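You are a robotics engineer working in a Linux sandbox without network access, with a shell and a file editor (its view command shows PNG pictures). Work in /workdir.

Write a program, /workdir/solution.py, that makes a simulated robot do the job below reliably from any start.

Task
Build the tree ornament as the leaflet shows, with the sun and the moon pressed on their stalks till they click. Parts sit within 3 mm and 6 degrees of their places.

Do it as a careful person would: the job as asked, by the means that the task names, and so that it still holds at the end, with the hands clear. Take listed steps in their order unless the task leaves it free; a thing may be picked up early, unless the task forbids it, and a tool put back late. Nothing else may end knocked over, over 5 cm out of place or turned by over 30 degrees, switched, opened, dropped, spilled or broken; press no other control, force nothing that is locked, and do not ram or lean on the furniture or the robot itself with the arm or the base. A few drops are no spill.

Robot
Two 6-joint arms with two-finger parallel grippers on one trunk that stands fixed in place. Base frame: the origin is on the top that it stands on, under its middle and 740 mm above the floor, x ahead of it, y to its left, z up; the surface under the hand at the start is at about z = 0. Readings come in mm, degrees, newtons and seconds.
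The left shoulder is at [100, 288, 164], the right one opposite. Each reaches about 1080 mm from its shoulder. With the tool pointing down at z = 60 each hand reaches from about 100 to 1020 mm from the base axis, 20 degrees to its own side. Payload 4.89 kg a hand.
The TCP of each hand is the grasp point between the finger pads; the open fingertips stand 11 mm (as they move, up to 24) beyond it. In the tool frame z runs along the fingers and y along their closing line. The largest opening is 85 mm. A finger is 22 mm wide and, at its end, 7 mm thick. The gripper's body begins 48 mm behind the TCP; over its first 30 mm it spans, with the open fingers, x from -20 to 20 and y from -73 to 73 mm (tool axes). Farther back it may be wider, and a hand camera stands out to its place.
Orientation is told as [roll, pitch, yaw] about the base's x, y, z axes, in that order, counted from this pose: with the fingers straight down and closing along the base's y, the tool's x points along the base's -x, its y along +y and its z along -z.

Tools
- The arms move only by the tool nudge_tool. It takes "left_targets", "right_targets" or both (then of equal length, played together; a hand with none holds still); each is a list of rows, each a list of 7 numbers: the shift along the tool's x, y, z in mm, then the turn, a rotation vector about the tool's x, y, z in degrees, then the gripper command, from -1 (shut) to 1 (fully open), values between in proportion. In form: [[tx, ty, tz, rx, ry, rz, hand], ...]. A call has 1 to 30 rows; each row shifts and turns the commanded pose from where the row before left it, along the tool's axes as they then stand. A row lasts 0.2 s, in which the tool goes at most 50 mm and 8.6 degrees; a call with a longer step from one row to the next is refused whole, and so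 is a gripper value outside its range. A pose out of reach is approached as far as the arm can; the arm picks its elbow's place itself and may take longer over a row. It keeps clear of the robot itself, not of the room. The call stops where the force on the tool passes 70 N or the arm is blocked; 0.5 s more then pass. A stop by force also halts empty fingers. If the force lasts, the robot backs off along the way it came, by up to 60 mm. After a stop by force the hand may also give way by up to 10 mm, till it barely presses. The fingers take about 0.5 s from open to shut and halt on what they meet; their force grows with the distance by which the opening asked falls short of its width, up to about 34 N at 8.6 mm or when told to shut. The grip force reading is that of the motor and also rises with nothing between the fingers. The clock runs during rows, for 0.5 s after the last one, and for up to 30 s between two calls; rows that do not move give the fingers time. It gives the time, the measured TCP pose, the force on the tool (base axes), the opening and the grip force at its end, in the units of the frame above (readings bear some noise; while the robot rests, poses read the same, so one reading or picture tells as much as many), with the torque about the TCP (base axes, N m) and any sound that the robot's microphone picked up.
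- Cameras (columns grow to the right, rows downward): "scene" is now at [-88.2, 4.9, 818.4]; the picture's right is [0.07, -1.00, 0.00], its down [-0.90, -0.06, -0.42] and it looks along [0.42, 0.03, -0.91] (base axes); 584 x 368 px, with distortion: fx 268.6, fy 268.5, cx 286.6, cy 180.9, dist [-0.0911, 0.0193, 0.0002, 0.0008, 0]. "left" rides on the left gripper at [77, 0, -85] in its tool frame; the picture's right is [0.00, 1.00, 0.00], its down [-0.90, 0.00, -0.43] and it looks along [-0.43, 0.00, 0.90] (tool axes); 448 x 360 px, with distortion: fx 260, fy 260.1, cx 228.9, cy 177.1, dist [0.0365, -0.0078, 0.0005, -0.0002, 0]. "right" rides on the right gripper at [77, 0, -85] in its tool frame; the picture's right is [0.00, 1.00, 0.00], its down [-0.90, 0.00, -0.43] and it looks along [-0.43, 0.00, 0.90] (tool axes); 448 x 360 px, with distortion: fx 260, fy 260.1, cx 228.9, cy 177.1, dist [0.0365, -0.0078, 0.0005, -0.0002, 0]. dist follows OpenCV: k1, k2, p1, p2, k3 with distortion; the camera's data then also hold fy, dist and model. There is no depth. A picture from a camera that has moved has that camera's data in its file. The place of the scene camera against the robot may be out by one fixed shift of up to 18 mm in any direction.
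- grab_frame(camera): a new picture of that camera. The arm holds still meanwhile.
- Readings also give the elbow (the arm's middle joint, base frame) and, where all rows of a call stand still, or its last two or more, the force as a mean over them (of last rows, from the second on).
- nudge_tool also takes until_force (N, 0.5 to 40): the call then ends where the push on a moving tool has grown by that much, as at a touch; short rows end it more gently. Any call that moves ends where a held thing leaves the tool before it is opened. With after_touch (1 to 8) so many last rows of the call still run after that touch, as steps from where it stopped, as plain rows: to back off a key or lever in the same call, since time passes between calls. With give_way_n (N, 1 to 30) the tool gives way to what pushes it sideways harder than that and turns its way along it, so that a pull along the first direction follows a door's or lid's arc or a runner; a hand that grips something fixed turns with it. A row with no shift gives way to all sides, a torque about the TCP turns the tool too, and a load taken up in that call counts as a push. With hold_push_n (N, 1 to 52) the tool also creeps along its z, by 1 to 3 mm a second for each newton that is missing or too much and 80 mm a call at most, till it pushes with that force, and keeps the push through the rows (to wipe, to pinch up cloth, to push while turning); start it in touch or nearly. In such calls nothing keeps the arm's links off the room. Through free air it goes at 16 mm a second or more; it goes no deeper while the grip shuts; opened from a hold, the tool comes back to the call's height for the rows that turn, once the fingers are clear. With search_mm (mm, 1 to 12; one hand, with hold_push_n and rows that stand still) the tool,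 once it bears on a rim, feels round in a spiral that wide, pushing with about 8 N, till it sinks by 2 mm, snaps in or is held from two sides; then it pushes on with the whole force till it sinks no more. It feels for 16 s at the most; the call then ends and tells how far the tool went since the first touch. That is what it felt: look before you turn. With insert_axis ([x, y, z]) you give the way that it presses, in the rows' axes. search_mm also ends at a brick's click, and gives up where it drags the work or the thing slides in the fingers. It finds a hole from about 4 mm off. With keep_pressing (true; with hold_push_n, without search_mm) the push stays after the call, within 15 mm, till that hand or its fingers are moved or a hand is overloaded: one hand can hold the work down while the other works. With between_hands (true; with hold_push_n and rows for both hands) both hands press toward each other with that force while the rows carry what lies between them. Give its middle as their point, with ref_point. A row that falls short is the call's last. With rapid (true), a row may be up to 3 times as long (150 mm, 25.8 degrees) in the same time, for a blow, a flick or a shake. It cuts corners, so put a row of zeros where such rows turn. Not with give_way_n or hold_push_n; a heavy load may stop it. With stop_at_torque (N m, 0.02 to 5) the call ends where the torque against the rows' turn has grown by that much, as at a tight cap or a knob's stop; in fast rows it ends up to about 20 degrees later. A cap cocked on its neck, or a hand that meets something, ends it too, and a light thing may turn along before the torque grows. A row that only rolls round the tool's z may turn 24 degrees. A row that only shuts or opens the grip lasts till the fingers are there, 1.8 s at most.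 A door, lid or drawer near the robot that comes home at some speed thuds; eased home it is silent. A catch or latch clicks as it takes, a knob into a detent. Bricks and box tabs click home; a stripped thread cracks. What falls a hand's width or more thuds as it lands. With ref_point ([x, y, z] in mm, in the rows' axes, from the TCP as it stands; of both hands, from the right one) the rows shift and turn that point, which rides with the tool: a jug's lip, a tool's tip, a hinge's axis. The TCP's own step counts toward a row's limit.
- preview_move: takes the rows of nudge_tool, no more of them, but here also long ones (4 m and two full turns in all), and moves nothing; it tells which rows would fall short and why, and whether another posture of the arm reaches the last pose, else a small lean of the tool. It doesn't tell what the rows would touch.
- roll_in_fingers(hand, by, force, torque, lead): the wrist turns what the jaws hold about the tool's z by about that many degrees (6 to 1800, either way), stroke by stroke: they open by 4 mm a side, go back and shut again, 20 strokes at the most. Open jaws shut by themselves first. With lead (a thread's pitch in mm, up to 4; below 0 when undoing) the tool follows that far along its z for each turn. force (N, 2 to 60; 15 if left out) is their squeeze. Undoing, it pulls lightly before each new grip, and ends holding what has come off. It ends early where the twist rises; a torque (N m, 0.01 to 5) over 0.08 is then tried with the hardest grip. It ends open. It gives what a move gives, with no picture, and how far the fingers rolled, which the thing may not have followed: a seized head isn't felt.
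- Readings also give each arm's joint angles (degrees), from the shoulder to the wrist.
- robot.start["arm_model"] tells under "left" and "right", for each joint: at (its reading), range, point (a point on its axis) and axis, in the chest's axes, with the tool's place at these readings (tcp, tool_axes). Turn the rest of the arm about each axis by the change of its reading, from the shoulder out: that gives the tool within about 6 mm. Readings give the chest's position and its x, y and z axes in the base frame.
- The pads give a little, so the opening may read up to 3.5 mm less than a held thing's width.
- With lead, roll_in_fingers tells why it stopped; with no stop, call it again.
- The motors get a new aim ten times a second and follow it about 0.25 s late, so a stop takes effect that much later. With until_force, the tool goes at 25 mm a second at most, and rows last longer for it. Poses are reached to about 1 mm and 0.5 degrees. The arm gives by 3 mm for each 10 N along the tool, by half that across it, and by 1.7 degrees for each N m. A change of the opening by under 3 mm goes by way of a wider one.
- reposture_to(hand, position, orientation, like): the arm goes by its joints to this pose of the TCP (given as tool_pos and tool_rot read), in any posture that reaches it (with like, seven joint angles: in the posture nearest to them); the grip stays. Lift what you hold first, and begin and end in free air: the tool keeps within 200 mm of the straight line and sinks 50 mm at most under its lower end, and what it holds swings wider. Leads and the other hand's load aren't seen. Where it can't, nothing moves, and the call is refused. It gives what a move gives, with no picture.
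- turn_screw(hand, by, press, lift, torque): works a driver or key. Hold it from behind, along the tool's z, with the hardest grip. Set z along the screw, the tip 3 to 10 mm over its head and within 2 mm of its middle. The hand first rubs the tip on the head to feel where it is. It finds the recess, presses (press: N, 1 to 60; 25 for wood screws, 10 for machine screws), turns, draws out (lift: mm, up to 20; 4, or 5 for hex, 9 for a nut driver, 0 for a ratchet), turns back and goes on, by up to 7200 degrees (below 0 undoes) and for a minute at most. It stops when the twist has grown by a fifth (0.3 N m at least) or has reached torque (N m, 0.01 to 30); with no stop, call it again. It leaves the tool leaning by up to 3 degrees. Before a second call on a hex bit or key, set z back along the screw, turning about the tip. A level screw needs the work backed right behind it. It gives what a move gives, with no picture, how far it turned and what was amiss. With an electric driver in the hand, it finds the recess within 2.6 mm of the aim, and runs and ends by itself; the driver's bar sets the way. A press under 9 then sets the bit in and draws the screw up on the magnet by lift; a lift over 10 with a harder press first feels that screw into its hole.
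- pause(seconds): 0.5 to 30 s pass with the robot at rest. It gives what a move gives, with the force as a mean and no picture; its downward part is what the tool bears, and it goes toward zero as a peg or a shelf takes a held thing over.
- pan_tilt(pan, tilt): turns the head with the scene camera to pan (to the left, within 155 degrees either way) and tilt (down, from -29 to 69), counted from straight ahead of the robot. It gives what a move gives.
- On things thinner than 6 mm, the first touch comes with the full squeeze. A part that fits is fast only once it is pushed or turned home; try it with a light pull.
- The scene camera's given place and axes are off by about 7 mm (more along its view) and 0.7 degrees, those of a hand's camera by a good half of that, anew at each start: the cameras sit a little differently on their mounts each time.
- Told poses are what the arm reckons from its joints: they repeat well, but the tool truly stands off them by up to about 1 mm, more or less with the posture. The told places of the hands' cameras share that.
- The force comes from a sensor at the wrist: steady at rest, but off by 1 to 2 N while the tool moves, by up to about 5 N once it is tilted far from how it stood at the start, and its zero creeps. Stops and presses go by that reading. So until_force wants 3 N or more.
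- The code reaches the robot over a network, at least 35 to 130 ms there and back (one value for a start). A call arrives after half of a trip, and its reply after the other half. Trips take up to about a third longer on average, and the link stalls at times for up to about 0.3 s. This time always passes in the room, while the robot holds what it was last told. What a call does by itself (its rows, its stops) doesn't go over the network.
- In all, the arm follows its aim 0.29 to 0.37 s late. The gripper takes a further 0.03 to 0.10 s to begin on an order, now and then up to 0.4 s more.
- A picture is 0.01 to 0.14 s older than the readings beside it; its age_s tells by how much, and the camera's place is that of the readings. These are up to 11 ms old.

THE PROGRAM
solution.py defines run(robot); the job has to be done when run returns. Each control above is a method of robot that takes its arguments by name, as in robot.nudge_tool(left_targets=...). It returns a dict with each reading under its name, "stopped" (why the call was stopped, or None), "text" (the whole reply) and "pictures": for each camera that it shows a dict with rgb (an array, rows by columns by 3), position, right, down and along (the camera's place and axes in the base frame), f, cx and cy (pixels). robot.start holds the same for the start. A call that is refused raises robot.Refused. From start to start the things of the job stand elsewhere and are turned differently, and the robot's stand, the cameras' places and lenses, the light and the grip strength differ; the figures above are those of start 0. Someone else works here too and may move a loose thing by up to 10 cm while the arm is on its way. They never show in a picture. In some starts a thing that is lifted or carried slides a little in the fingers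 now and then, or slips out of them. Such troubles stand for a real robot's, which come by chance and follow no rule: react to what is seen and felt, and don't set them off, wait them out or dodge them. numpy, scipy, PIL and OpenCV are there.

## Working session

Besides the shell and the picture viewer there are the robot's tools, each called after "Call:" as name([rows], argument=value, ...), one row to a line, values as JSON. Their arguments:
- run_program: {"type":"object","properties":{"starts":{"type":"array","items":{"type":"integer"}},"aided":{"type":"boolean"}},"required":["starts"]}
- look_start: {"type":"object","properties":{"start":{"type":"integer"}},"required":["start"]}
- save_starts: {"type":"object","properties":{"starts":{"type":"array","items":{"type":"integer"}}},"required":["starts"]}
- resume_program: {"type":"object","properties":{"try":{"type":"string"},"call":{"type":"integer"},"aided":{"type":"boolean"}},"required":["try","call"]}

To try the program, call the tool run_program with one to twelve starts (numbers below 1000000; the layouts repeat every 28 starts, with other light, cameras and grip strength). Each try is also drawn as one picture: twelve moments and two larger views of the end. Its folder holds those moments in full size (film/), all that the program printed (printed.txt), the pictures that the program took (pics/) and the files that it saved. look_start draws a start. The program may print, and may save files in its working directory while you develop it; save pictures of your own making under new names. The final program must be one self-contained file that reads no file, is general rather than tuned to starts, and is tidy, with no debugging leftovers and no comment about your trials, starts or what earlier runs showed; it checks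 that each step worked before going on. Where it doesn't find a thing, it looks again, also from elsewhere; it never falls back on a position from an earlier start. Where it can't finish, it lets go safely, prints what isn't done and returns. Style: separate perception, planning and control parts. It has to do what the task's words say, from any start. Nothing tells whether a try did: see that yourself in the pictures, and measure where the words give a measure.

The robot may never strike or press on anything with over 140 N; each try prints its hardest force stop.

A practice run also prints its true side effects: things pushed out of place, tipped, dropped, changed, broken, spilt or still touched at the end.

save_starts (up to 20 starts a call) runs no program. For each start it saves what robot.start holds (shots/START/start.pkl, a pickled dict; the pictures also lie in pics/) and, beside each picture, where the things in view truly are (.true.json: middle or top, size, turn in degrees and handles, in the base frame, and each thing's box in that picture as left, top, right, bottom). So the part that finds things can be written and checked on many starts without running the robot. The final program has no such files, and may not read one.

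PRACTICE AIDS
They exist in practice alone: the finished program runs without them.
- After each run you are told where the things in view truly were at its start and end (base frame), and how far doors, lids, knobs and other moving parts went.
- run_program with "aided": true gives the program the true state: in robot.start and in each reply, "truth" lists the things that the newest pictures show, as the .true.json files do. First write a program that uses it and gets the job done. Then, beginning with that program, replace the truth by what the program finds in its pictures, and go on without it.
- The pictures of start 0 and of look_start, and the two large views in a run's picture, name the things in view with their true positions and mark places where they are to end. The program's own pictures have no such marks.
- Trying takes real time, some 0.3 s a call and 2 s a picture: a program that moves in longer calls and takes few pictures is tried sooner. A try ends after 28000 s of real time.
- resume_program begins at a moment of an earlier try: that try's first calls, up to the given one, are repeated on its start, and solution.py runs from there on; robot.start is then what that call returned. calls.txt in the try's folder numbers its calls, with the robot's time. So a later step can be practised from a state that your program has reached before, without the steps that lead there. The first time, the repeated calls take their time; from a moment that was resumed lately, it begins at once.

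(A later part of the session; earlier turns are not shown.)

View /workdir/runs/003_start2/pics/000_scene.png

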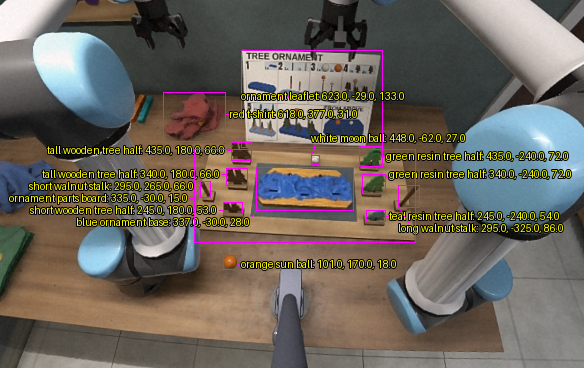

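```bash
cd /workdir; cat > tr.py <<'E'
import json,numpy as np,pickle,glob
for s in range(28):
    T={}
    for c in ('scene','left','right'):
        for t in json.load(open(f'shots/{s}/pics/000_{c}.true.json'))['things']:
            T[(t['name'],tuple(t['centre']))]=t
    b=dict([t for t in T.values() if 'teal' in t['name']][0])
    a=np.radians(b['yaw']+90); R=np.array([[np.cos(a),np.sin(a)],[-np.sin(a),np.cos(a)]])
    b['centre']=np.array(b['centre'][:2])+R.T@[90,210]
    d=pickle.load(open(f'shots/{s}/start.pkl','rb'))
    print('==',s,'board',b['centre'],b['yaw'],'L',d['left_tool_pos'],'R',d['right_tool_pos'],d['head pan, tilt'])
    o=[]
    known={(-90,-210),(5,210),(100,210),(-90,210),(-40,295),(0,0),(-40,-295),(5,-210),(100,-210),(2,0)}
    for t in sorted(T.values(),key=lambda t:t['name']):
        if 'shirt' in t['name']: continue
        p=R@(np.array(t['centre'][:2])-b['centre'][:2])
        if 'ball' in t['name']: o.append(f" | {t['name'][:9]} abs{t['centre']} rel({p[0]:.0f},{p[1]:.0f}) t{t['tilt']}")
        elif (round(p[0]),round(p[1])) not in known or t['yaw']!=b['yaw']: o.insert(0,f"{t['name'][:2]}{t['name'].split()[1][:2]}({p[0]:.0f},{p[1]:.0f},{t['centre'][2]:.0f};{t.get('yaw',0)-b['yaw']:.0f})")
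    print('   ',' '.join(o))
E
python3 tr.py
```

```text
== 0 board [235.  20.] -90.0 L [408.4, 384.9, 325.4] R [557.6, -59.5, 310.9] [3.9, 64.9]
    orle(263,31,133;0)  | orange su abs[343.0, 69.0, 31.0] rel(108,49) t0  | white moo abs[7.0, 129.0, 13.0] rel(-228,109) t0
== 1 board [285.  20.] -90.0 L [447.1, 415.5, 298.9] R [474.4, -19.1, 271.3] [-0.6, 58.8]
    orle(281,27,133;1)  | orange su abs[414.0, 145.0, 31.0] rel(129,125) t0  | white moo abs[323.0, 207.0, 27.0] rel(38,187) t0
== 2 board [335. -30.] -90.0 L [652.3, 402.6, 295.7] R [556.0, -77.3, 347.9] [2.7, 60.5]
    orle(288,1,133;1)  | orange su abs[101.0, 170.0, 18.0] rel(-234,200) t87  | white moo abs[448.0, -62.0, 27.0] rel(113,-32) t0
== 3 board [235.  20.] -90.0 L [451.8, 332.2, 365.6] R [552.0, -100.8, 286.2] [0.6, 63.7]
    orle(295,7,133;-1)  | orange su abs[105.0, -34.0, 31.0] rel(-130,-54) t0  | white moo abs[179.0, -225.0, 27.0] rel(-56,-245) t0
== 4 board [235.  20.] -90.0 L [319.5, 351.4, 370.8] R [386.4, 35.0, 341.0] [-3.6, 67.2]
    orle(281,9,133;0)  | orange su abs[34.0, 136.0, 17.0] rel(-201,116) t0  | white moo abs[296.0, -269.0, 27.0] rel(61,-289) t0
== 5 board [235.  20.] -90.0 L [475.4, 298.8, 313.8] R [545.9, -130.5, 311.5] [10.5, 68.6]
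    orle(279,30,133;5)  | orange su abs[92.0, -167.0, 31.0] rel(-143,-187) t0  | white moo abs[107.0, 257.0, 27.0] rel(-128,237) t0
== 6 board [285. -30.] -90.0 L [575.1, 333.8, 362.1] R [466.0, -89.2, 352.1] [-14.6, 67.1]
    orle(269,-35,133;3)  | orange su abs[83.0, 77.0, 17.0] rel(-202,107) t0  | white moo abs[404.0, 87.0, 27.0] rel(119,117) t0
== 7 board [285. -80.] -90.0 L [494.1, 266.2, 333.4] R [629.4, -251.5, 299.4] [-18.6, 62.2]
    orle(267,3,133;1)  | orange su abs[358.0, 222.0, 31.0] rel(73,302) t0  | white moo abs[340.0, -456.0, 13.0] rel(55,-376) t160
== 8 board [285. -30.] -90.0 L [528.6, 371.2, 305.2] R [556.6, -71.7, 276.7] [5.7, 63.4]
    orle(274,-34,133;0)  | white moo abs[338.0, -212.0, 27.0] rel(53,-182) t0
== 9 board [235.  20.] -90.0 L [235.4, 308.6, 326.5] R [385.4, 48.3, 325.9] [6.5, 66.4]
    orle(289,-8,133;1)  | orange su abs[99.0, 144.0, 31.0] rel(-136,124) t0  | white moo abs[376.0, -259.0, 27.0] rel(141,-279) t0
== 10 board [335. -80.] -90.0 L [514.8, 223.4, 265.3] R [665.9, -298.1, 285.7] [-1.4, 60.3]
    orle(269,0,133;-1)  | orange su abs[466.0, -101.0, 31.0] rel(131,-21) t0  | white moo abs[545.0, -319.0, 13.0] rel(210,-239) t136
== 11 board [335. -30.] -90.0 L [576.5, 346.2, 339.3] R [544.7, -130.8, 314.3] [-11.4, 64.6]
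    orle(273,-32,133;-2)  | orange su abs[162.0, 189.0, 17.0] rel(-173,219) t0  | white moo abs[196.0, -270.0, 27.0] rel(-139,-240) t0
== 12 board [285. -30.] -90.0 L [551.4, 492.6, 342.3] R [559.8, -41.9, 276.8] [-6.4, 64.4]
    orle(274,-40,133;-2)  | white moo abs[392.0, -40.0, 27.0] rel(107,-10) t0
== 13 board [285. -30.] -90.0 L [528.0, 380.0, 303.8] R [545.2, -132.5, 309.2] [-10.9, 63.7]
    orle(286,29,133;1)  | orange su abs[339.0, 225.0, 31.0] rel(54,255) t0  | white moo abs[240.0, 191.0, 27.0] rel(-45,221) t0
== 14 board [235.  20.] -90.0 L [231.3, 312.1, 368.5] R [386.1, 43.4, 358.7] [-2.2, 61.8]
    orle(265,-19,133;1)  | orange su abs[59.0, 173.0, 17.0] rel(-176,153) t0  | white moo abs[94.0, -180.0, 27.0] rel(-141,-200) t0
== 15 board [235.  20.] -90.0 L [500.5, 253.9, 275.5] R [467.6, -81.3, 367.2] [-6.8, 66.3]
    orle(275,30,133;2)  | orange su abs[104.0, -225.0, 31.0] rel(-131,-245) t0  | white moo abs[256.0, -344.0, 13.0] rel(21,-364) t0
== 16 board [235. -30.] -90.0 L [502.7, 249.5, 260.4] R [576.0, -179.1, 299.7] [-9.9, 63.2]
    orle(286,24,133;2)  | orange su abs[101.0, -12.0, 31.0] rel(-134,18) t0  | white moo abs[91.0, 164.0, 27.0] rel(-144,194) t0
== 17 board [235.  20.] -90.0 L [452.0, 332.3, 283.7] R [471.4, -58.7, 269.1] [-0.5, 61.2]
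    orle(275,5,133;4)  | orange su abs[66.0, -148.0, 17.0] rel(-169,-168) t0  | white moo abs[339.0, -16.0, 28.0] rel(104,-36) t8
== 18 board [285.  20.] -90.0 L [502.6, 372.0, 324.0] R [558.2, -52.8, 315.1] [1.9, 66.6]
    orle(278,34,133;5)  | orange su abs[402.0, 59.0, 31.0] rel(117,39) t0  | white moo abs[101.0, 189.0, 13.0] rel(-184,169) t0
== 19 board [235.  20.] -90.0 L [457.1, 323.8, 332.5] R [535.4, -167.2, 297.3] [-2.6, 66.9]
    orle(273,7,133;-1)  | orange su abs[98.0, -228.0, 31.0] rel(-137,-248) t0  | white moo abs[150.0, -327.0, 13.0] rel(-85,-347) t0
== 20 board [235.  20.] -90.0 L [305.8, 362.7, 362.7] R [472.2, 45.5, 281.7] [-3.1, 68.5]
    orle(274,0,133;4)  | orange su abs[72.0, 175.0, 18.0] rel(-163,155) t6  | white moo abs[197.0, 277.0, 27.0] rel(-38,257) t0
== 21 board [235. -30.] -90.0 L [575.3, 150.7, 265.5] R [504.3, -246.4, 347.7] [-3.5, 64.3]
    orle(266,-8,133;2)  | orange su abs[22.0, -237.0, 17.0] rel(-213,-207) t131  | white moo abs[67.0, 188.0, 13.0] rel(-168,218) t0
== 22 board [235. -30.] -90.0 L [562.2, 332.0, 364.5] R [548.4, -117.9, 261.5] [-4.0, 67.0]
    orle(295,-4,133;-1)  | orange su abs[359.0, 70.0, 31.0] rel(124,100) t0  | white moo abs[122.0, 246.0, 27.0] rel(-113,276) t0
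== 23 board [285.  20.] -90.0 L [440.4, 551.6, 355.4] R [560.9, -16.8, 328.1] [-7.4, 68.4]
    orle(269,30,133;-2)  | orange su abs[56.0, 228.0, 17.0] rel(-229,208) t131  | white moo abs[202.0, -348.0, 13.0] rel(-83,-368) t160
== 24 board [335. -30.] -90.0 L [532.8, 175.0, 268.2] R [675.0, -367.3, 277.5] [-16.1, 55.3]
    orle(284,10,133;-4)  | orange su abs[152.0, -223.0, 17.0] rel(-183,-193) t0  | white moo abs[246.0, -350.0, 27.0] rel(-89,-320) t0
== 25 board [235. -30.] -90.0 L [518.8, 368.3, 302.8] R [545.3, -132.5, 280.0] [-4.2, 69.4]
    orle(279,14,133;1)  | orange su abs[46.0, 108.0, 17.0] rel(-189,138) t0  | white moo abs[236.0, -376.0, 13.0] rel(1,-346) t0
== 26 board [235.  20.] -90.0 L [588.7, 397.0, 344.6] R [547.1, -124.8, 315.2] [0.9, 68.8]
    orle(267,-2,133;2)  | orange su abs[93.0, -141.0, 31.0] rel(-142,-161) t0  | white moo abs[62.0, 197.0, 13.0] rel(-173,177) t0
== 27 board [285. -30.] -90.0 L [471.5, 392.8, 271.9] R [548.3, -117.2, 345.7] [-7.9, 65.9]
    orle(283,-29,133;-1)  | orange su abs[199.0, 251.0, 31.0] rel(-86,281) t0  | white moo abs[111.0, 221.0, 13.0] rel(-174,251) t0
```

```bash
cd /workdir; mkdir -p dev; cat > dev/base0.py <<'E'
import numpy as np, cv2, time, pickle
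from scipy.spatial.transform import Rotation as Rot
R0=np.diag([-1.,1,-1])
def rpy(r,p,y): return Rot.from_euler('xyz',[r,p,y],degrees=True).as_matrix()@R0
class Bot:
    def __init__(s,robot):
        s.r=robot; s.last=dict(robot.start); s.grip={h:float(np.clip(robot.start[h+'_opening']/42.5-1,-1,1)) for h in('left','right')}
        s.n=0
    def up(s,o):
        s.last.update(o); return o
    def pose(s,h): return np.array(s.last[h+'_tool_pos']),rpy(*s.last[h+'_tool_rot'])
    def rows(s,h,p,R,grip=None,step=45,p0=None,R_0=None):
        if p0 is None: p0,R_0=s.pose(h)
        if grip is not None: s.grip[h]=grip
        d=np.array(p,float)-p0; rv=Rot.from_matrix(R_0.T@R).as_rotvec(degrees=True)
        n=int(max(1,np.ceil(np.linalg.norm(d)/step),np.ceil(np.linalg.norm(rv)/8.4)))
        out=[]
        for i in range(n):
            Ri=R_0@Rot.from_rotvec(rv*i/n,degrees=True).as_matrix()
            out.append([*map(float,Ri.T@d/n),*map(float,rv/n),s.grip[h]])
        return out
    def go(s,h,p,R=None,grip=None,step=45,**k):
        if R is None: R=s.pose(h)[1]
        rows=s.rows(h,p,R,grip,step)
        for i in range(0,len(rows),30):
            t=time.time()
            o=s.up(s.r.nudge_tool(**{h+'_targets':rows[i:i+30]},**k))
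            print(f"go {h} {np.round(p,1)} n={len(rows)} -> t={o['time']} {o[h+'_tool_pos']} {o[h+'_tool_rot']} F{o[h+'_ft_force']} M{o[h+'_moment']} op {o[h+'_opening']} gf {o[h+'_grip_force']} J{o[h+'_joint angles']} stop={o['stopped']} pics={list(o['pictures'])} real {time.time()-t:.1f}")
            if o['stopped']: break
        return o
    def pic(s,c,name=None):
        o=s.up(s.r.grab_frame(camera=c)); s.n+=1
        pickle.dump(o,open(f'{name or s.n}.pkl','wb'))
        return o
    def look(s,h,cam,R,name=None):
        s.go(h,np.array(cam)-R@[77,0,-85],R)
        return s.pic(h,name)
E
cat dev/base0.py - > solution.py <<'E'
def run(robot):
    b=Bot(robot)
    o=b.go('right',[450,-60,330],rpy(0,0,0)); print(o['text']); print({k:v for k,v in o.items() if k not in('pictures','text')})
    R=rpy(0,-29,0)
    b.go('right',[440,-90,270],R)
    for y in (-90,0,100,180): o=b.look('right',[375,y,280],R)
    print(o['text']); print({k:v for k,v in o.items() if k not in('pictures','text')})
    for y in (180,50,-80): b.look('right',[315,y,190],R)
    R=rpy(0,0,0)
    for y in (-70,20,110): b.look('right',[175,y,170],R)
    b.go('right',[250,20,250],R)
    R=rpy(0,25,0)
    b.look('right',[237,20,260],R)
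    b.go('right',[300,-200,300],rpy(0,0,0))
    b.look('right',[235,-190,235],rpy(0,-20,0))
    b.look('right',[140,-190,235],rpy(0,-20,0))
    b.go('right',[400,-300,300],rpy(0,0,0))
    b.look('left',[235,230,230],rpy(0,-20,0))
    b.pic('scene')
    for p in ([145,230,130],[195,315,130],[7,129,100]):
        o=robot.preview_move(left_targets=b.rows('left',p,rpy(0,0,0)))
        print(o)
E
```

```text
(no output)
```

Call:
run_program(starts=[0], aided=true)

```text
start 0: the program ran to its end; ended at 29 s after 37 calls; force stops 0; side effects: none; picture: runs/004_start0/film.png
truly, at the start (base frame, mm): tall wooden tree half middle [335.0, 230.0, 66.0], turned -90.0 degrees; green resin tree half middle [335.0, -190.0, 72.0], turned -90.0 degrees; short wooden tree half middle [145.0, 230.0, 53.0], turned -90.0 degrees; teal resin tree half middle [145.0, -190.0, 54.0], turned -90.0 degrees; tall wooden tree half middle [240.0, 230.0, 66.0], turned -90.0 degrees; green resin tree half middle [240.0, -190.0, 72.0], turned -90.0 degrees; long walnut stalk middle [195.0, -275.0, 86.0], turned -90.0 degrees; orange sun ball middle [343.0, 69.0, 31.0], turned 43.0 degrees; white moon ball middle [7.0, 129.0, 13.0], turned 49.0 degrees; ornament leaflet middle [498.0, 51.0, 133.0], turned -90.0 degrees; red t-shirt middle [517.0, 427.0, 31.0], its own corners (two of the hem, then the upper outer ends) [[595.0, 434.0, 1.0], [523.0, 424.0, 1.0], [466.0, 528.0, 1.0], [571.0, 352.0, 1.0]], the middle of its top edge [433.0, 451.0, 5.0], 20% lying open; blue ornament base middle [237.0, 20.0, 28.0], turned -90.0 degrees; ornament parts board middle [235.0, 20.0, 15.0], turned -90.0 degrees
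truly, at the end (base frame, mm): tall wooden tree half middle [335.0, 230.0, 66.0], turned -90.0 degrees; green resin tree half middle [335.0, -190.0, 72.0], turned -90.0 degrees; short wooden tree half middle [145.0, 230.0, 53.0], turned -90.0 degrees; teal resin tree half middle [145.0, -190.0, 54.0], turned -90.0 degrees; tall wooden tree half middle [240.0, 230.0, 66.0], turned -90.0 degrees; green resin tree half middle [240.0, -190.0, 72.0], turned -90.0 degrees; long walnut stalk middle [195.0, -275.0, 86.0], turned -90.0 degrees; short walnut stalk middle [195.0, 315.0, 66.0], turned -90.0 degrees; orange sun ball middle [343.0, 69.0, 31.0], turned 43.0 degrees; white moon ball middle [7.0, 129.0, 13.0], turned 49.0 degrees; ornament leaflet middle [498.0, 51.0, 133.0], turned -90.0 degrees; blue ornament base middle [237.0, 20.0, 28.0], turned -90.0 degrees; ornament parts board middle [235.0, 20.0, 15.0], turned -90.0 degrees; red t-shirt middle [517.0, 427.0, 31.0], its own corners (two of the hem, then the upper outer ends) [[595.0, 434.0, 1.0], [523.0, 424.0, 1.0], [466.0, 528.0, 1.0], [571.0, 352.0, 1.0]], the middle of its top edge [433.0, 451.0, 5.0], 20% lying open
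.0, 'own_corners': [[595.0, 434.0, 1.0], [523.0, 424.0, 1.0], [466.0, 528.0, 1.0], [571.0, 352.0, 1.0]], 'lies_open': 0.2, 'neck': [433.0, 451.0, 5.0]}], 'pictures': {}}
{'stopped': None, 'text': 'every row is in reach', 'every row is in reach': '', 'truth': [{'name': 'tall wooden tree half', 'centre': [335.0, 230.0, 66.0], 'size': [66.0, 6.0, 104.0], 'yaw': -90.0, 'tilt': 0, 'foot_top_z': [14.0, 118.0]}, {'name': 'green resin tree half', 'centre': [335.0, -190.0, 72.0], 'size': [66.0, 6.0, 115.0], 'yaw': -90.0, 'tilt': 0, 'foot_top_z': [14.0, 129.0]}, {'name': 'short wooden tree half', 'centre': [145.0, 230.0, 53.0], 'size': [56.0, 6.0, 78.0], 'yaw': -90.0, 'tilt': 0, 'foot_top_z': [14.0, 92.0]}, {'name': 'teal resin tree half', 'centre': [145.0, -190.0, 54.0], 'size': [56.0, 6.0, 80.0], 'yaw': -90.0, 'tilt': 0, 'foot_top_z': [14.0, 94.0]}, {'name': 'tall wooden tree half', 'centre': [240.0, 230.0, 66.0], 'size': [66.0, 6.0, 104.0], 'yaw': -90.0, 'tilt': 0, 'foot_top_z': [14.0, 118.0]}, {'name': 'green resin tree half', 'centre': [240.0, -190.0, 72.0], 'size': [66.0, 6.0, 115.0], 'yaw': -90.0, 'tilt': 0, 'foot_top_z': [14.0, 129.0]}, {'name': 'long walnut stalk', 'centre': [195.0, -275.0, 86.0], 'size': [12.0, 12.0, 144.0], 'yaw': -90.0, 'tilt': 0, 'foot_top_z': [14.0, 158.0]}, {'name': 'short walnut stalk', 'centre': [195.0, 315.0, 66.0], 'size': [12.0, 12.0, 104.0], 'yaw': -90.0, 'tilt': 0, 'foot_top_z': [14.0, 118.0]}, {'name': 'orange sun ball', 'centre': [343.0, 69.0, 31.0], 'size': [38.0, 38.0, 35.0], 'yaw': 43.0, 'tilt': 0, 'foot_top_z': [14.0, 49.0]}, {'name': 'white moon ball', 'centre': [7.0, 129.0, 13.0], 'size': [28.0, 28.0, 26.0], 'yaw': 49.0, 'tilt': 0, 'foot_top_z': [0.0, 26.0]}, {'name': 'ornament leaflet', 'centre': [498.0, 51.0, 133.0], 'size': [420.0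, 193.0, 265.0], 'yaw': -90.0, 'tilt': 0, 'foot_top_z': [0.0, 265.0]}, {'name': 'blue ornament base', 'centre': [237.0, 20.0, 28.0], 'size': [290.0, 128.0, 24.0], 'yaw': -90.0, 'tilt': 0, 'foot_top_z': [16.0, 40.0]}, {'name': 'ornament parts board', 'centre': [235.0, 20.0, 15.0], 'size': [660.0, 290.0, 30.0], 'yaw': -90.0, 'tilt': 0, 'foot_top_z': [0.0, 30.0]}, {'name': 'red t-shirt', 'centre': [517.0, 427.0, 31.0], 'corners': [[418.0, 473.0, 2.0], [588.0, 331.0, 7.0], [618.0, 378.0, 4.0], [467.0, 546.0, 10.0]], 'top_z': 109.0, 'own_corners': [[595.0, 434.0, 1.0], [523.0, 424.0, 1.0], [466.0, 528.0, 1.0], [571.0, 352.0, 1.0]], 'lies_open': 0.2, 'neck': [433.0, 451.0, 5.0]}], 'pictures': {}}
```

```bash
cd /workdir; ls runs/004_start0 runs/004_start0/*/ | head -120; cut -c1-420 runs/004_start0/printed.txt; cat runs/004_start0/calls.txt | cut -c1-200 | head
```

```text
runs/004_start0:
1.pkl
10.pkl
11.pkl
12.pkl
13.pkl
14.pkl
15.pkl
2.pkl
3.pkl
4.pkl
5.pkl
6.pkl
7.pkl
8.pkl
9.pkl
calls.txt
film
film.png
pics
printed.txt
solution.py

runs/004_start0/film/:
00_0s.png
01_6s.png
02_6s.png
03_11s.png
04_17s.png
05_17s.png
06_22s.png
07_22s.png
08_28s.png
09_28s.png
10_28s.png
11_29s.png

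runs/004_start0/pics/:
000_left.json
000_left.png
000_right.json
000_right.png
000_scene.json
000_scene.png
004_right.json
004_right.png
007_right.json
007_right.png
009_right.json
009_right.png
011_right.json
011_right.png
013_right.json
013_right.png
016_right.json
016_right.png
018_right.json
018_right.png
020_right.json
020_right.png
022_right.json
022_right.png
025_right.json
025_right.png
028_right.json
028_right.png
032_right.json
032_right.png
034_right.json
034_right.png
038_left.json
038_left.png
039_scene.json
039_scene.png
go right [450 -60 330] n=3 -> t=1.3 [449.8, -60.4, 329.8] [0.1, -0.2, 0.0] F[0.2, 0.0, 0.2] M[0.01, 0.02, 0.0] op 85.3 gf 0.1 J[28.0, 2.7, 0.0, 89.8, 92.8, 90.0, 28.0] stop=None pics=[] real 1.3
time: 1.3
left_tool_pos: [408.3, 384.8, 325.4]
left_tool_rot: [0.0, 0.1, 0.0]
left_ft_force: [-0.3, 0.0, -0.1]
left_moment: [0.0, -0.03, -0.01]
left_opening: 85.3
left_grip_force: 0.0
left_joint angles: [-16.7, -23.3, 0.0, 111.4, 88.0, 90.0, -16.7]
left_elbow: [-99.0, 364.9, 554.1]
right_tool_pos: [449.8, -60.4, 329.8]
right_tool_rot: [0.1, -0.2, 0.0]
right_ft_force: [0.2, 0.0, 0.2]
right_moment: [0.01, 0.02, 0.0]
right_opening: 85.3
right_grip_force: 0.1
right_joint angles: [28.0, 2.7, 0.0, 89.8, 92.8, 90.0, 28.0]
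right_elbow: [74.0, -404.1, 589.1]
right joints allow a turn about the tool's z of: [140.0, -200.0]
chest position: [-0.0, 0.1, 163.7]
chest axes: [[1.0, -0.0001, 0.0], [0.0001, 1.0, 0.0], [0.0, 0.0, 1.0]]
head pan, tilt: [3.9, 64.9]
{'stopped': None, 'time': 1.3, 'left_tool_pos': [408.3, 384.8, 325.4], 'left_tool_rot': [0.0, 0.1, 0.0], 'left_ft_force': [-0.3, 0.0, -0.1], 'left_moment': [0.0, -0.03, -0.01], 'left_opening': 85.3, 'left_grip_force': 0.0, 'left_joint angles': [-16.7, -23.3, 0.0, 111.4, 88.0, 90.0, -16.7], 'left_elbow': [-99.0, 364.9, 554.1], 'right_tool_pos': [449.8, -60.4, 329.8], 'right_tool_rot': [0.1, -0.2, 0.0], 'right_ft_force
go right [440 -90 270] n=4 -> t=3.0 [439.8, -89.2, 270.9] [0.0, -28.6, 0.1] F[-1.1, -0.5, 1.7] M[0.08, -0.03, -0.01] op 85.3 gf 0.0 J[32.9, -7.3, 0.0, 118.9, 136.2, 105.1, 29.5] stop=None pics=[] real 1.6
go right [483.6 -90.  243. ] n=2 -> t=4.2 [483.8, -90.7, 242.6] [0.0, -29.1, 0.1] F[-1.4, -0.9, 1.9] M[0.11, -0.05, 0.02] op 85.3 gf 0.1 J[29.7, -1.4, 0.0, 118.4, 142.9, 103.9, 26.4] stop=None pics=[] real 1.2
go right [483.6   0.  243. ] n=3 -> t=5.5 [483.6, -0.3, 242.5] [-0.3, -29.1, 0.0] F[-1.3, -0.9, 2.0] M[0.12, -0.05, 0.03] op 85.3 gf 0.1 J[39.1, 7.8, 0.0, 108.0, 139.0, 108.0, 35.3] stop=None pics=[] real 1.2
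go right [483.6 100.  243. ] n=3 -> t=6.9 [483.5, 100.2, 243.4] [0.1, -28.9, -0.2] F[-0.7, -1.1, 2.1] M[0.16, 0.04, 0.04] op 85.3 gf 0.3 J[46.7, 18.2, 0.0, 94.0, 133.0, 110.6, 43.1] stop=None pics=[] real 1.2
go right [483.6 180.  243. ] n=2 -> t=8.1 [483.7, 179.8, 243.5] [0.1, -28.9, -0.3] F[-1.3, -0.9, 1.7] M[0.13, -0.06, 0.03] op 85.3 gf 0.1 J[51.5, 26.9, 0.0, 80.9, 126.8, 112.3, 47.9] stop=None pics=[] real 1.2
taken
{'stopped': None, 'taken': '', 'truth': [{'name': 'tall wooden tree half', 'centre': [335.0, 230.0, 66.0], 'size': [66.0, 6.0, 104.0], 'yaw': -90.0, 'tilt': 0, 'foot_top_z': [14.0, 118.0]}, {'name': 'green resin tree half', 'centre': [335.0, -190.0, 72.0], 'size': [66.0, 6.0, 115.0], 'yaw': -90.0, 'tilt': 0, 'foot_top_z': [14.0, 129.0]}, {'name': 'short wooden tree half', 'centre': [145.0, 230.0, 53.0], 'size': [56.0
go right [423.6 180.  153. ] n=3 -> t=9.5 [423.8, 179.4, 152.6] [-0.1, -29.4, 0.3] F[-1.3, -0.5, 2.0] M[0.06, -0.03, -0.01] op 85.3 gf 0.0 J[55.8, 28.6, 0.0, 92.8, 138.9, 113.9, 51.8] stop=None pics=[] real 1.4
go right [423.6  50.  153. ] n=3 -> t=10.8 [423.7, 50.5, 153.3] [0.1, -28.9, 0.2] F[-1.1, -0.4, 1.5] M[0.05, -0.05, -0.02] op 85.3 gf 0.1 J[47.7, 15.4, 0.0, 113.0, 149.0, 110.7, 43.6] stop=None pics=[] real 1.3
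go right [423.6 -80.  153. ] n=3 -> t=12.2 [423.7, -79.9, 152.8] [0.1, -28.9, -0.2] F[-1.2, -0.5, 1.8] M[0.06, -0.06, -0.01] op 85.3 gf 0.1 J[35.4, 2.5, 0.0, 130.1, 156.8, 106.3, 32.1] stop=None pics=[] real 1.3
go right [252. -70.  85.] n=5 -> t=14.0 [251.6, -70.1, 85.0] [-0.3, -0.4, -0.2] F[0.1, 0.4, 0.3] M[-0.03, 0.01, 0.0] op 85.3 gf 0.0 J[41.9, -2.1, 0.0, 134.0, 132.0, 90.4, 42.1] stop=None pics=[] real 1.5
go right [252.  20.  85.] n=3 -> t=15.4 [251.9, 20.1, 84.7] [0.1, 0.4, 0.3] F[-0.3, -0.1, 0.0] M[0.04, -0.06, 0.01] op 85.3 gf 0.1 J[50.1, 8.8, 0.0, 122.1, 130.7, 89.7, 49.8] stop=None pics=[] real 1.4
go right [252. 110.  85.] n=2 -> t=16.6 [252.2, 109.9, 85.3] [-0.1, -0.2, -0.3] F[-0.6, 0.3, -0.2] M[-0.03, -0.09, 0.0] op 85.3 gf 0.1 J[56.4, 18.8, 0.0, 108.8, 127.6, 90.2, 56.6] stop=None pics=[] real 1.1
go right [250  20 250] n=5 -> t=18.3 [251.2, 18.9, 249.6] [0.3, 0.1, 0.3] F[-0.3, 0.3, -0.1] M[-0.05, -0.03, 0.0] op 85.3 gf 0.0 J[50.1, -2.8, 0.0, 107.2, 104.5, 89.7, 49.8] stop=None pics=[] real 1.5
go right [270.9  20.  150.4] n=3 -> t=19.7 [270.1, 19.9, 151.0] [-0.2, 25.2, -0.1] F[1.3, 1.1, -1.1] M[-0.14, 0.23, 0.1] op 85.3 gf 0.1 J[40.2, 10.9, 0.0, 106.0, 97.0, 74.2, 37.5] stop=None pics=[] real 1.2
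go right [ 300 -200  300] n=6 -> t=21.7 [299.5, -199.9, 299.6] [0.2, 0.0, -0.4] F[-0.3, 0.3, -0.1] M[-0.03, -0.02, -0.01] op 85.3 gf 0.1 J[18.1, -27.5, 0.0, 117.4, 90.0, 89.8, 18.5] stop=None pics=[] real 2.3
go right [ 336.4 -190.   181.5] n=3 -> t=23.0 [337.3, -190.4, 182.1] [0.0, -19.7, 0.1] F[-0.7, -0.5, 1.8] M[0.07, -0.03, 0.01] op 85.3 gf 0.0 J[23.3, -24.7, 0.0, 140.6, 134.2, 97.7, 21.9] stop=None pics=[] real 1.9
go right [ 241.4 -190.   181.5] n=3 -> t=24.4 [240.7, -190.0, 180.7] [0.1, -20.5, 0.0] F[-0.5, -0.3, 1.5] M[0.05, -0.01, -0.02] op 85.3 gf 0.0 J[34.7, -37.3, 0.0, 145.8, 125.7, 101.5, 33.0] stop=None pics=[] real 1.3
go right [ 400 -300  300] n=6 -> t=26.3 [400.3, -299.5, 299.9] [0.0, 0.1, 0.2] F[-0.2, 0.2, -0.2] M[-0.03, -0.01, 0.0] op 85.3 gf 0.0 J[-2.3, -21.5, 0.0, 114.0, 92.4, 90.0, -2.5] stop=None pics=[] real 1.9
go left [336.4 230.  176.5] n=6 -> t=28.2 [336.4, 230.7, 177.0] [-0.1, -20.0, 0.1] F[-0.1, -0.4, -0.4] M[0.03, -0.02, 0.01] op 85.3 gf 0.1 J[14.6, -30.9, 0.0, 144.6, 133.1, 94.9, 13.9] stop=None pics=[] real 1.6
{'stopped': None, 'text': 'every row is in reach', 'every row is in reach': '', 'truth': [{'name': 'tall wooden tree half', 'centre': [335.0, 230.0, 66.0], 'size': [66.0, 6.0, 104.0], 'yaw': -90.0, 'tilt': 0, 'foot_top_z': [14.0, 118.0]}, {'name': 'green resin tree half', 'centre': [335.0, -190.0, 72.0], 'size': [66.0, 6.0, 115.0], 'yaw': -90.0, 'tilt': 0, 'foot_top_z': [14.0, 129.0]}, {'name': 'short wooden tree hal
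{'stopped': None, 'text': "left hand would fall short: row 4 (row 4: the arm would meet the robot's body; short by 41.0 mm and 5.0 degrees; no clear posture reaches the last pose from here; it does with the tool turned by [0.0, 15.0, 0.0] degrees about the base axes)", 'left hand would fall short': "row 4 (row 4: the arm would meet the robot's body; short by 41.0 mm and 5.0 degrees; no clear posture reaches the last 
{'stopped': None, 'text': 'every row is in reach', 'every row is in reach': '', 'truth': [{'name': 'tall wooden tree half', 'centre': [335.0, 230.0, 66.0], 'size': [66.0, 6.0, 104.0], 'yaw': -90.0, 'tilt': 0, 'foot_top_z': [14.0, 118.0]}, {'name': 'green resin tree half', 'centre': [335.0, -190.0, 72.0], 'size': [66.0, 6.0, 115.0], 'yaw': -90.0, 'tilt': 0, 'foot_top_z': [14.0, 129.0]}, {'name': 'short wooden tree hal
1 1.3 s nudge_tool
2 3.0 s nudge_tool
3 4.2 s nudge_tool
4 4.2 s grab_frame
5 5.5 s nudge_tool
6 5.6 s grab_frame
7 6.9 s nudge_tool
8 7.0 s grab_frame
9 8.1 s nudge_tool
10 8.2 s grab_frame
```

View /workdir/runs/004_start0/film.png

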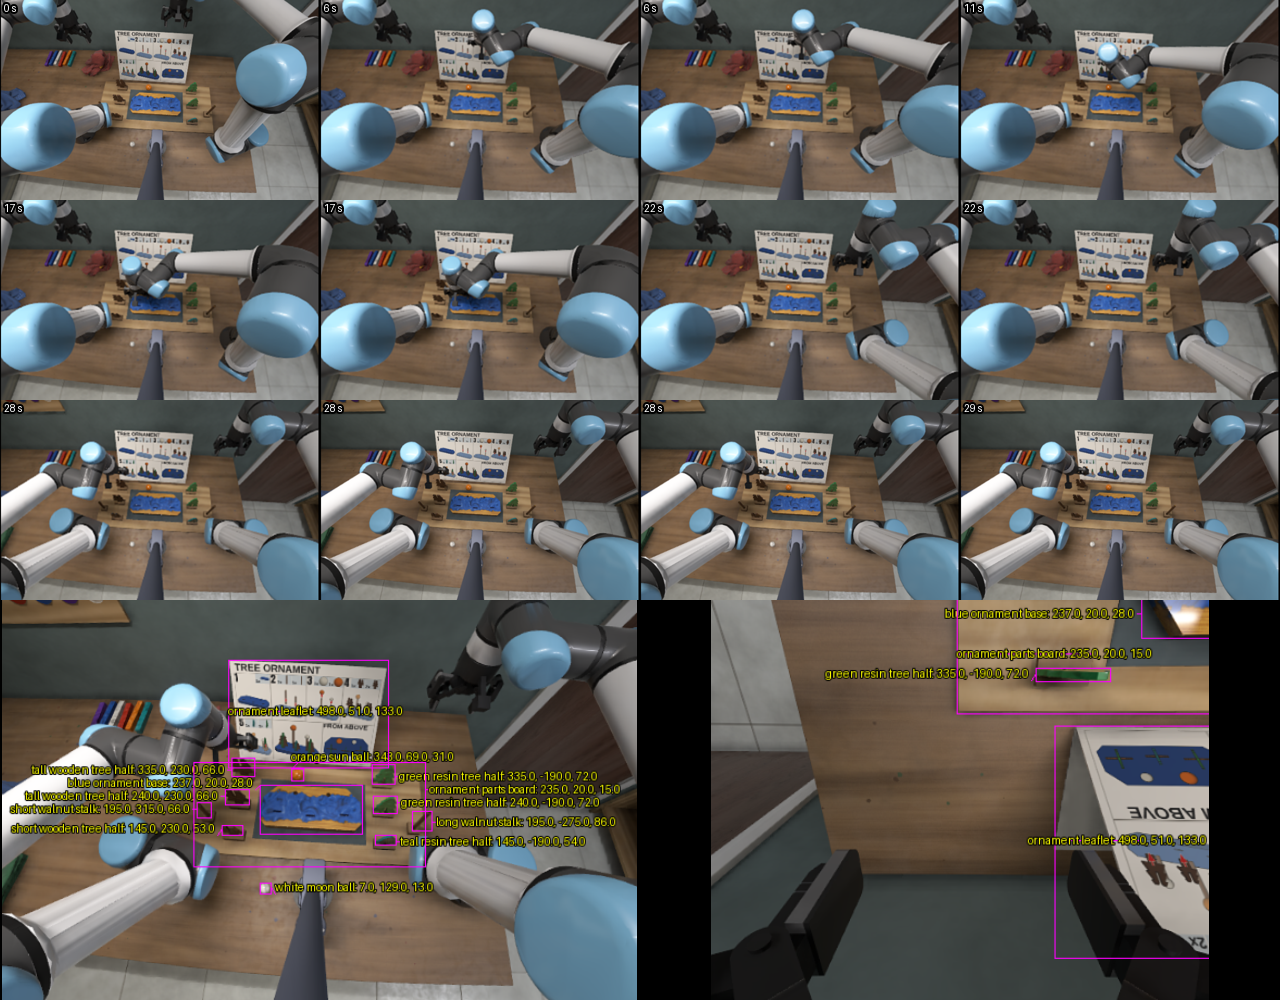

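```bash
cd /workdir; cat > dev/mont.py <<'E'
#!/usr/bin/env python3
# mont.py out cols scale rot files...
import sys,cv2,numpy as np,os
out,cols,sc,rot=sys.argv[1],int(sys.argv[2]),float(sys.argv[3]),int(sys.argv[4])
ims=[]
for f in sys.argv[5:]:
    im=cv2.imread(f)
    if rot: im=im[::-1,::-1].copy()
    im=cv2.resize(im,None,fx=sc,fy=sc,interpolation=cv2.INTER_CUBIC if sc>=1 else cv2.INTER_AREA)
    cv2.putText(im,os.path.basename(f)[:-4],(5,18),0,0.55,(0,255,255),1); ims.append(im)
H=max(i.shape[0] for i in ims);W=max(i.shape[1] for i in ims)
ims=[np.pad(i,((0,H-i.shape[0]),(0,W-i.shape[1]),(0,0))) for i in ims]
while len(ims)%cols: ims.append(np.zeros_like(ims[0]))
cv2.imwrite(out,np.vstack([np.hstack(ims[r:r+cols]) for r in range(0,len(ims),cols)]))
E
chmod +x dev/mont.py; P=runs/004_start0/pics
dev/mont.py v/a.png 2 2 1 $P/011_right.png $P/007_right.png $P/013_right.png $P/018_right.png
dev/mont.py v/b.png 2 2 1 $P/016_right.png $P/020_right.png $P/022_right.png $P/025_right.png
dev/mont.py v/c.png 2 2 1 $P/028_right.png $P/032_right.png $P/034_right.png $P/038_left.png
```

```text
(no output)
```

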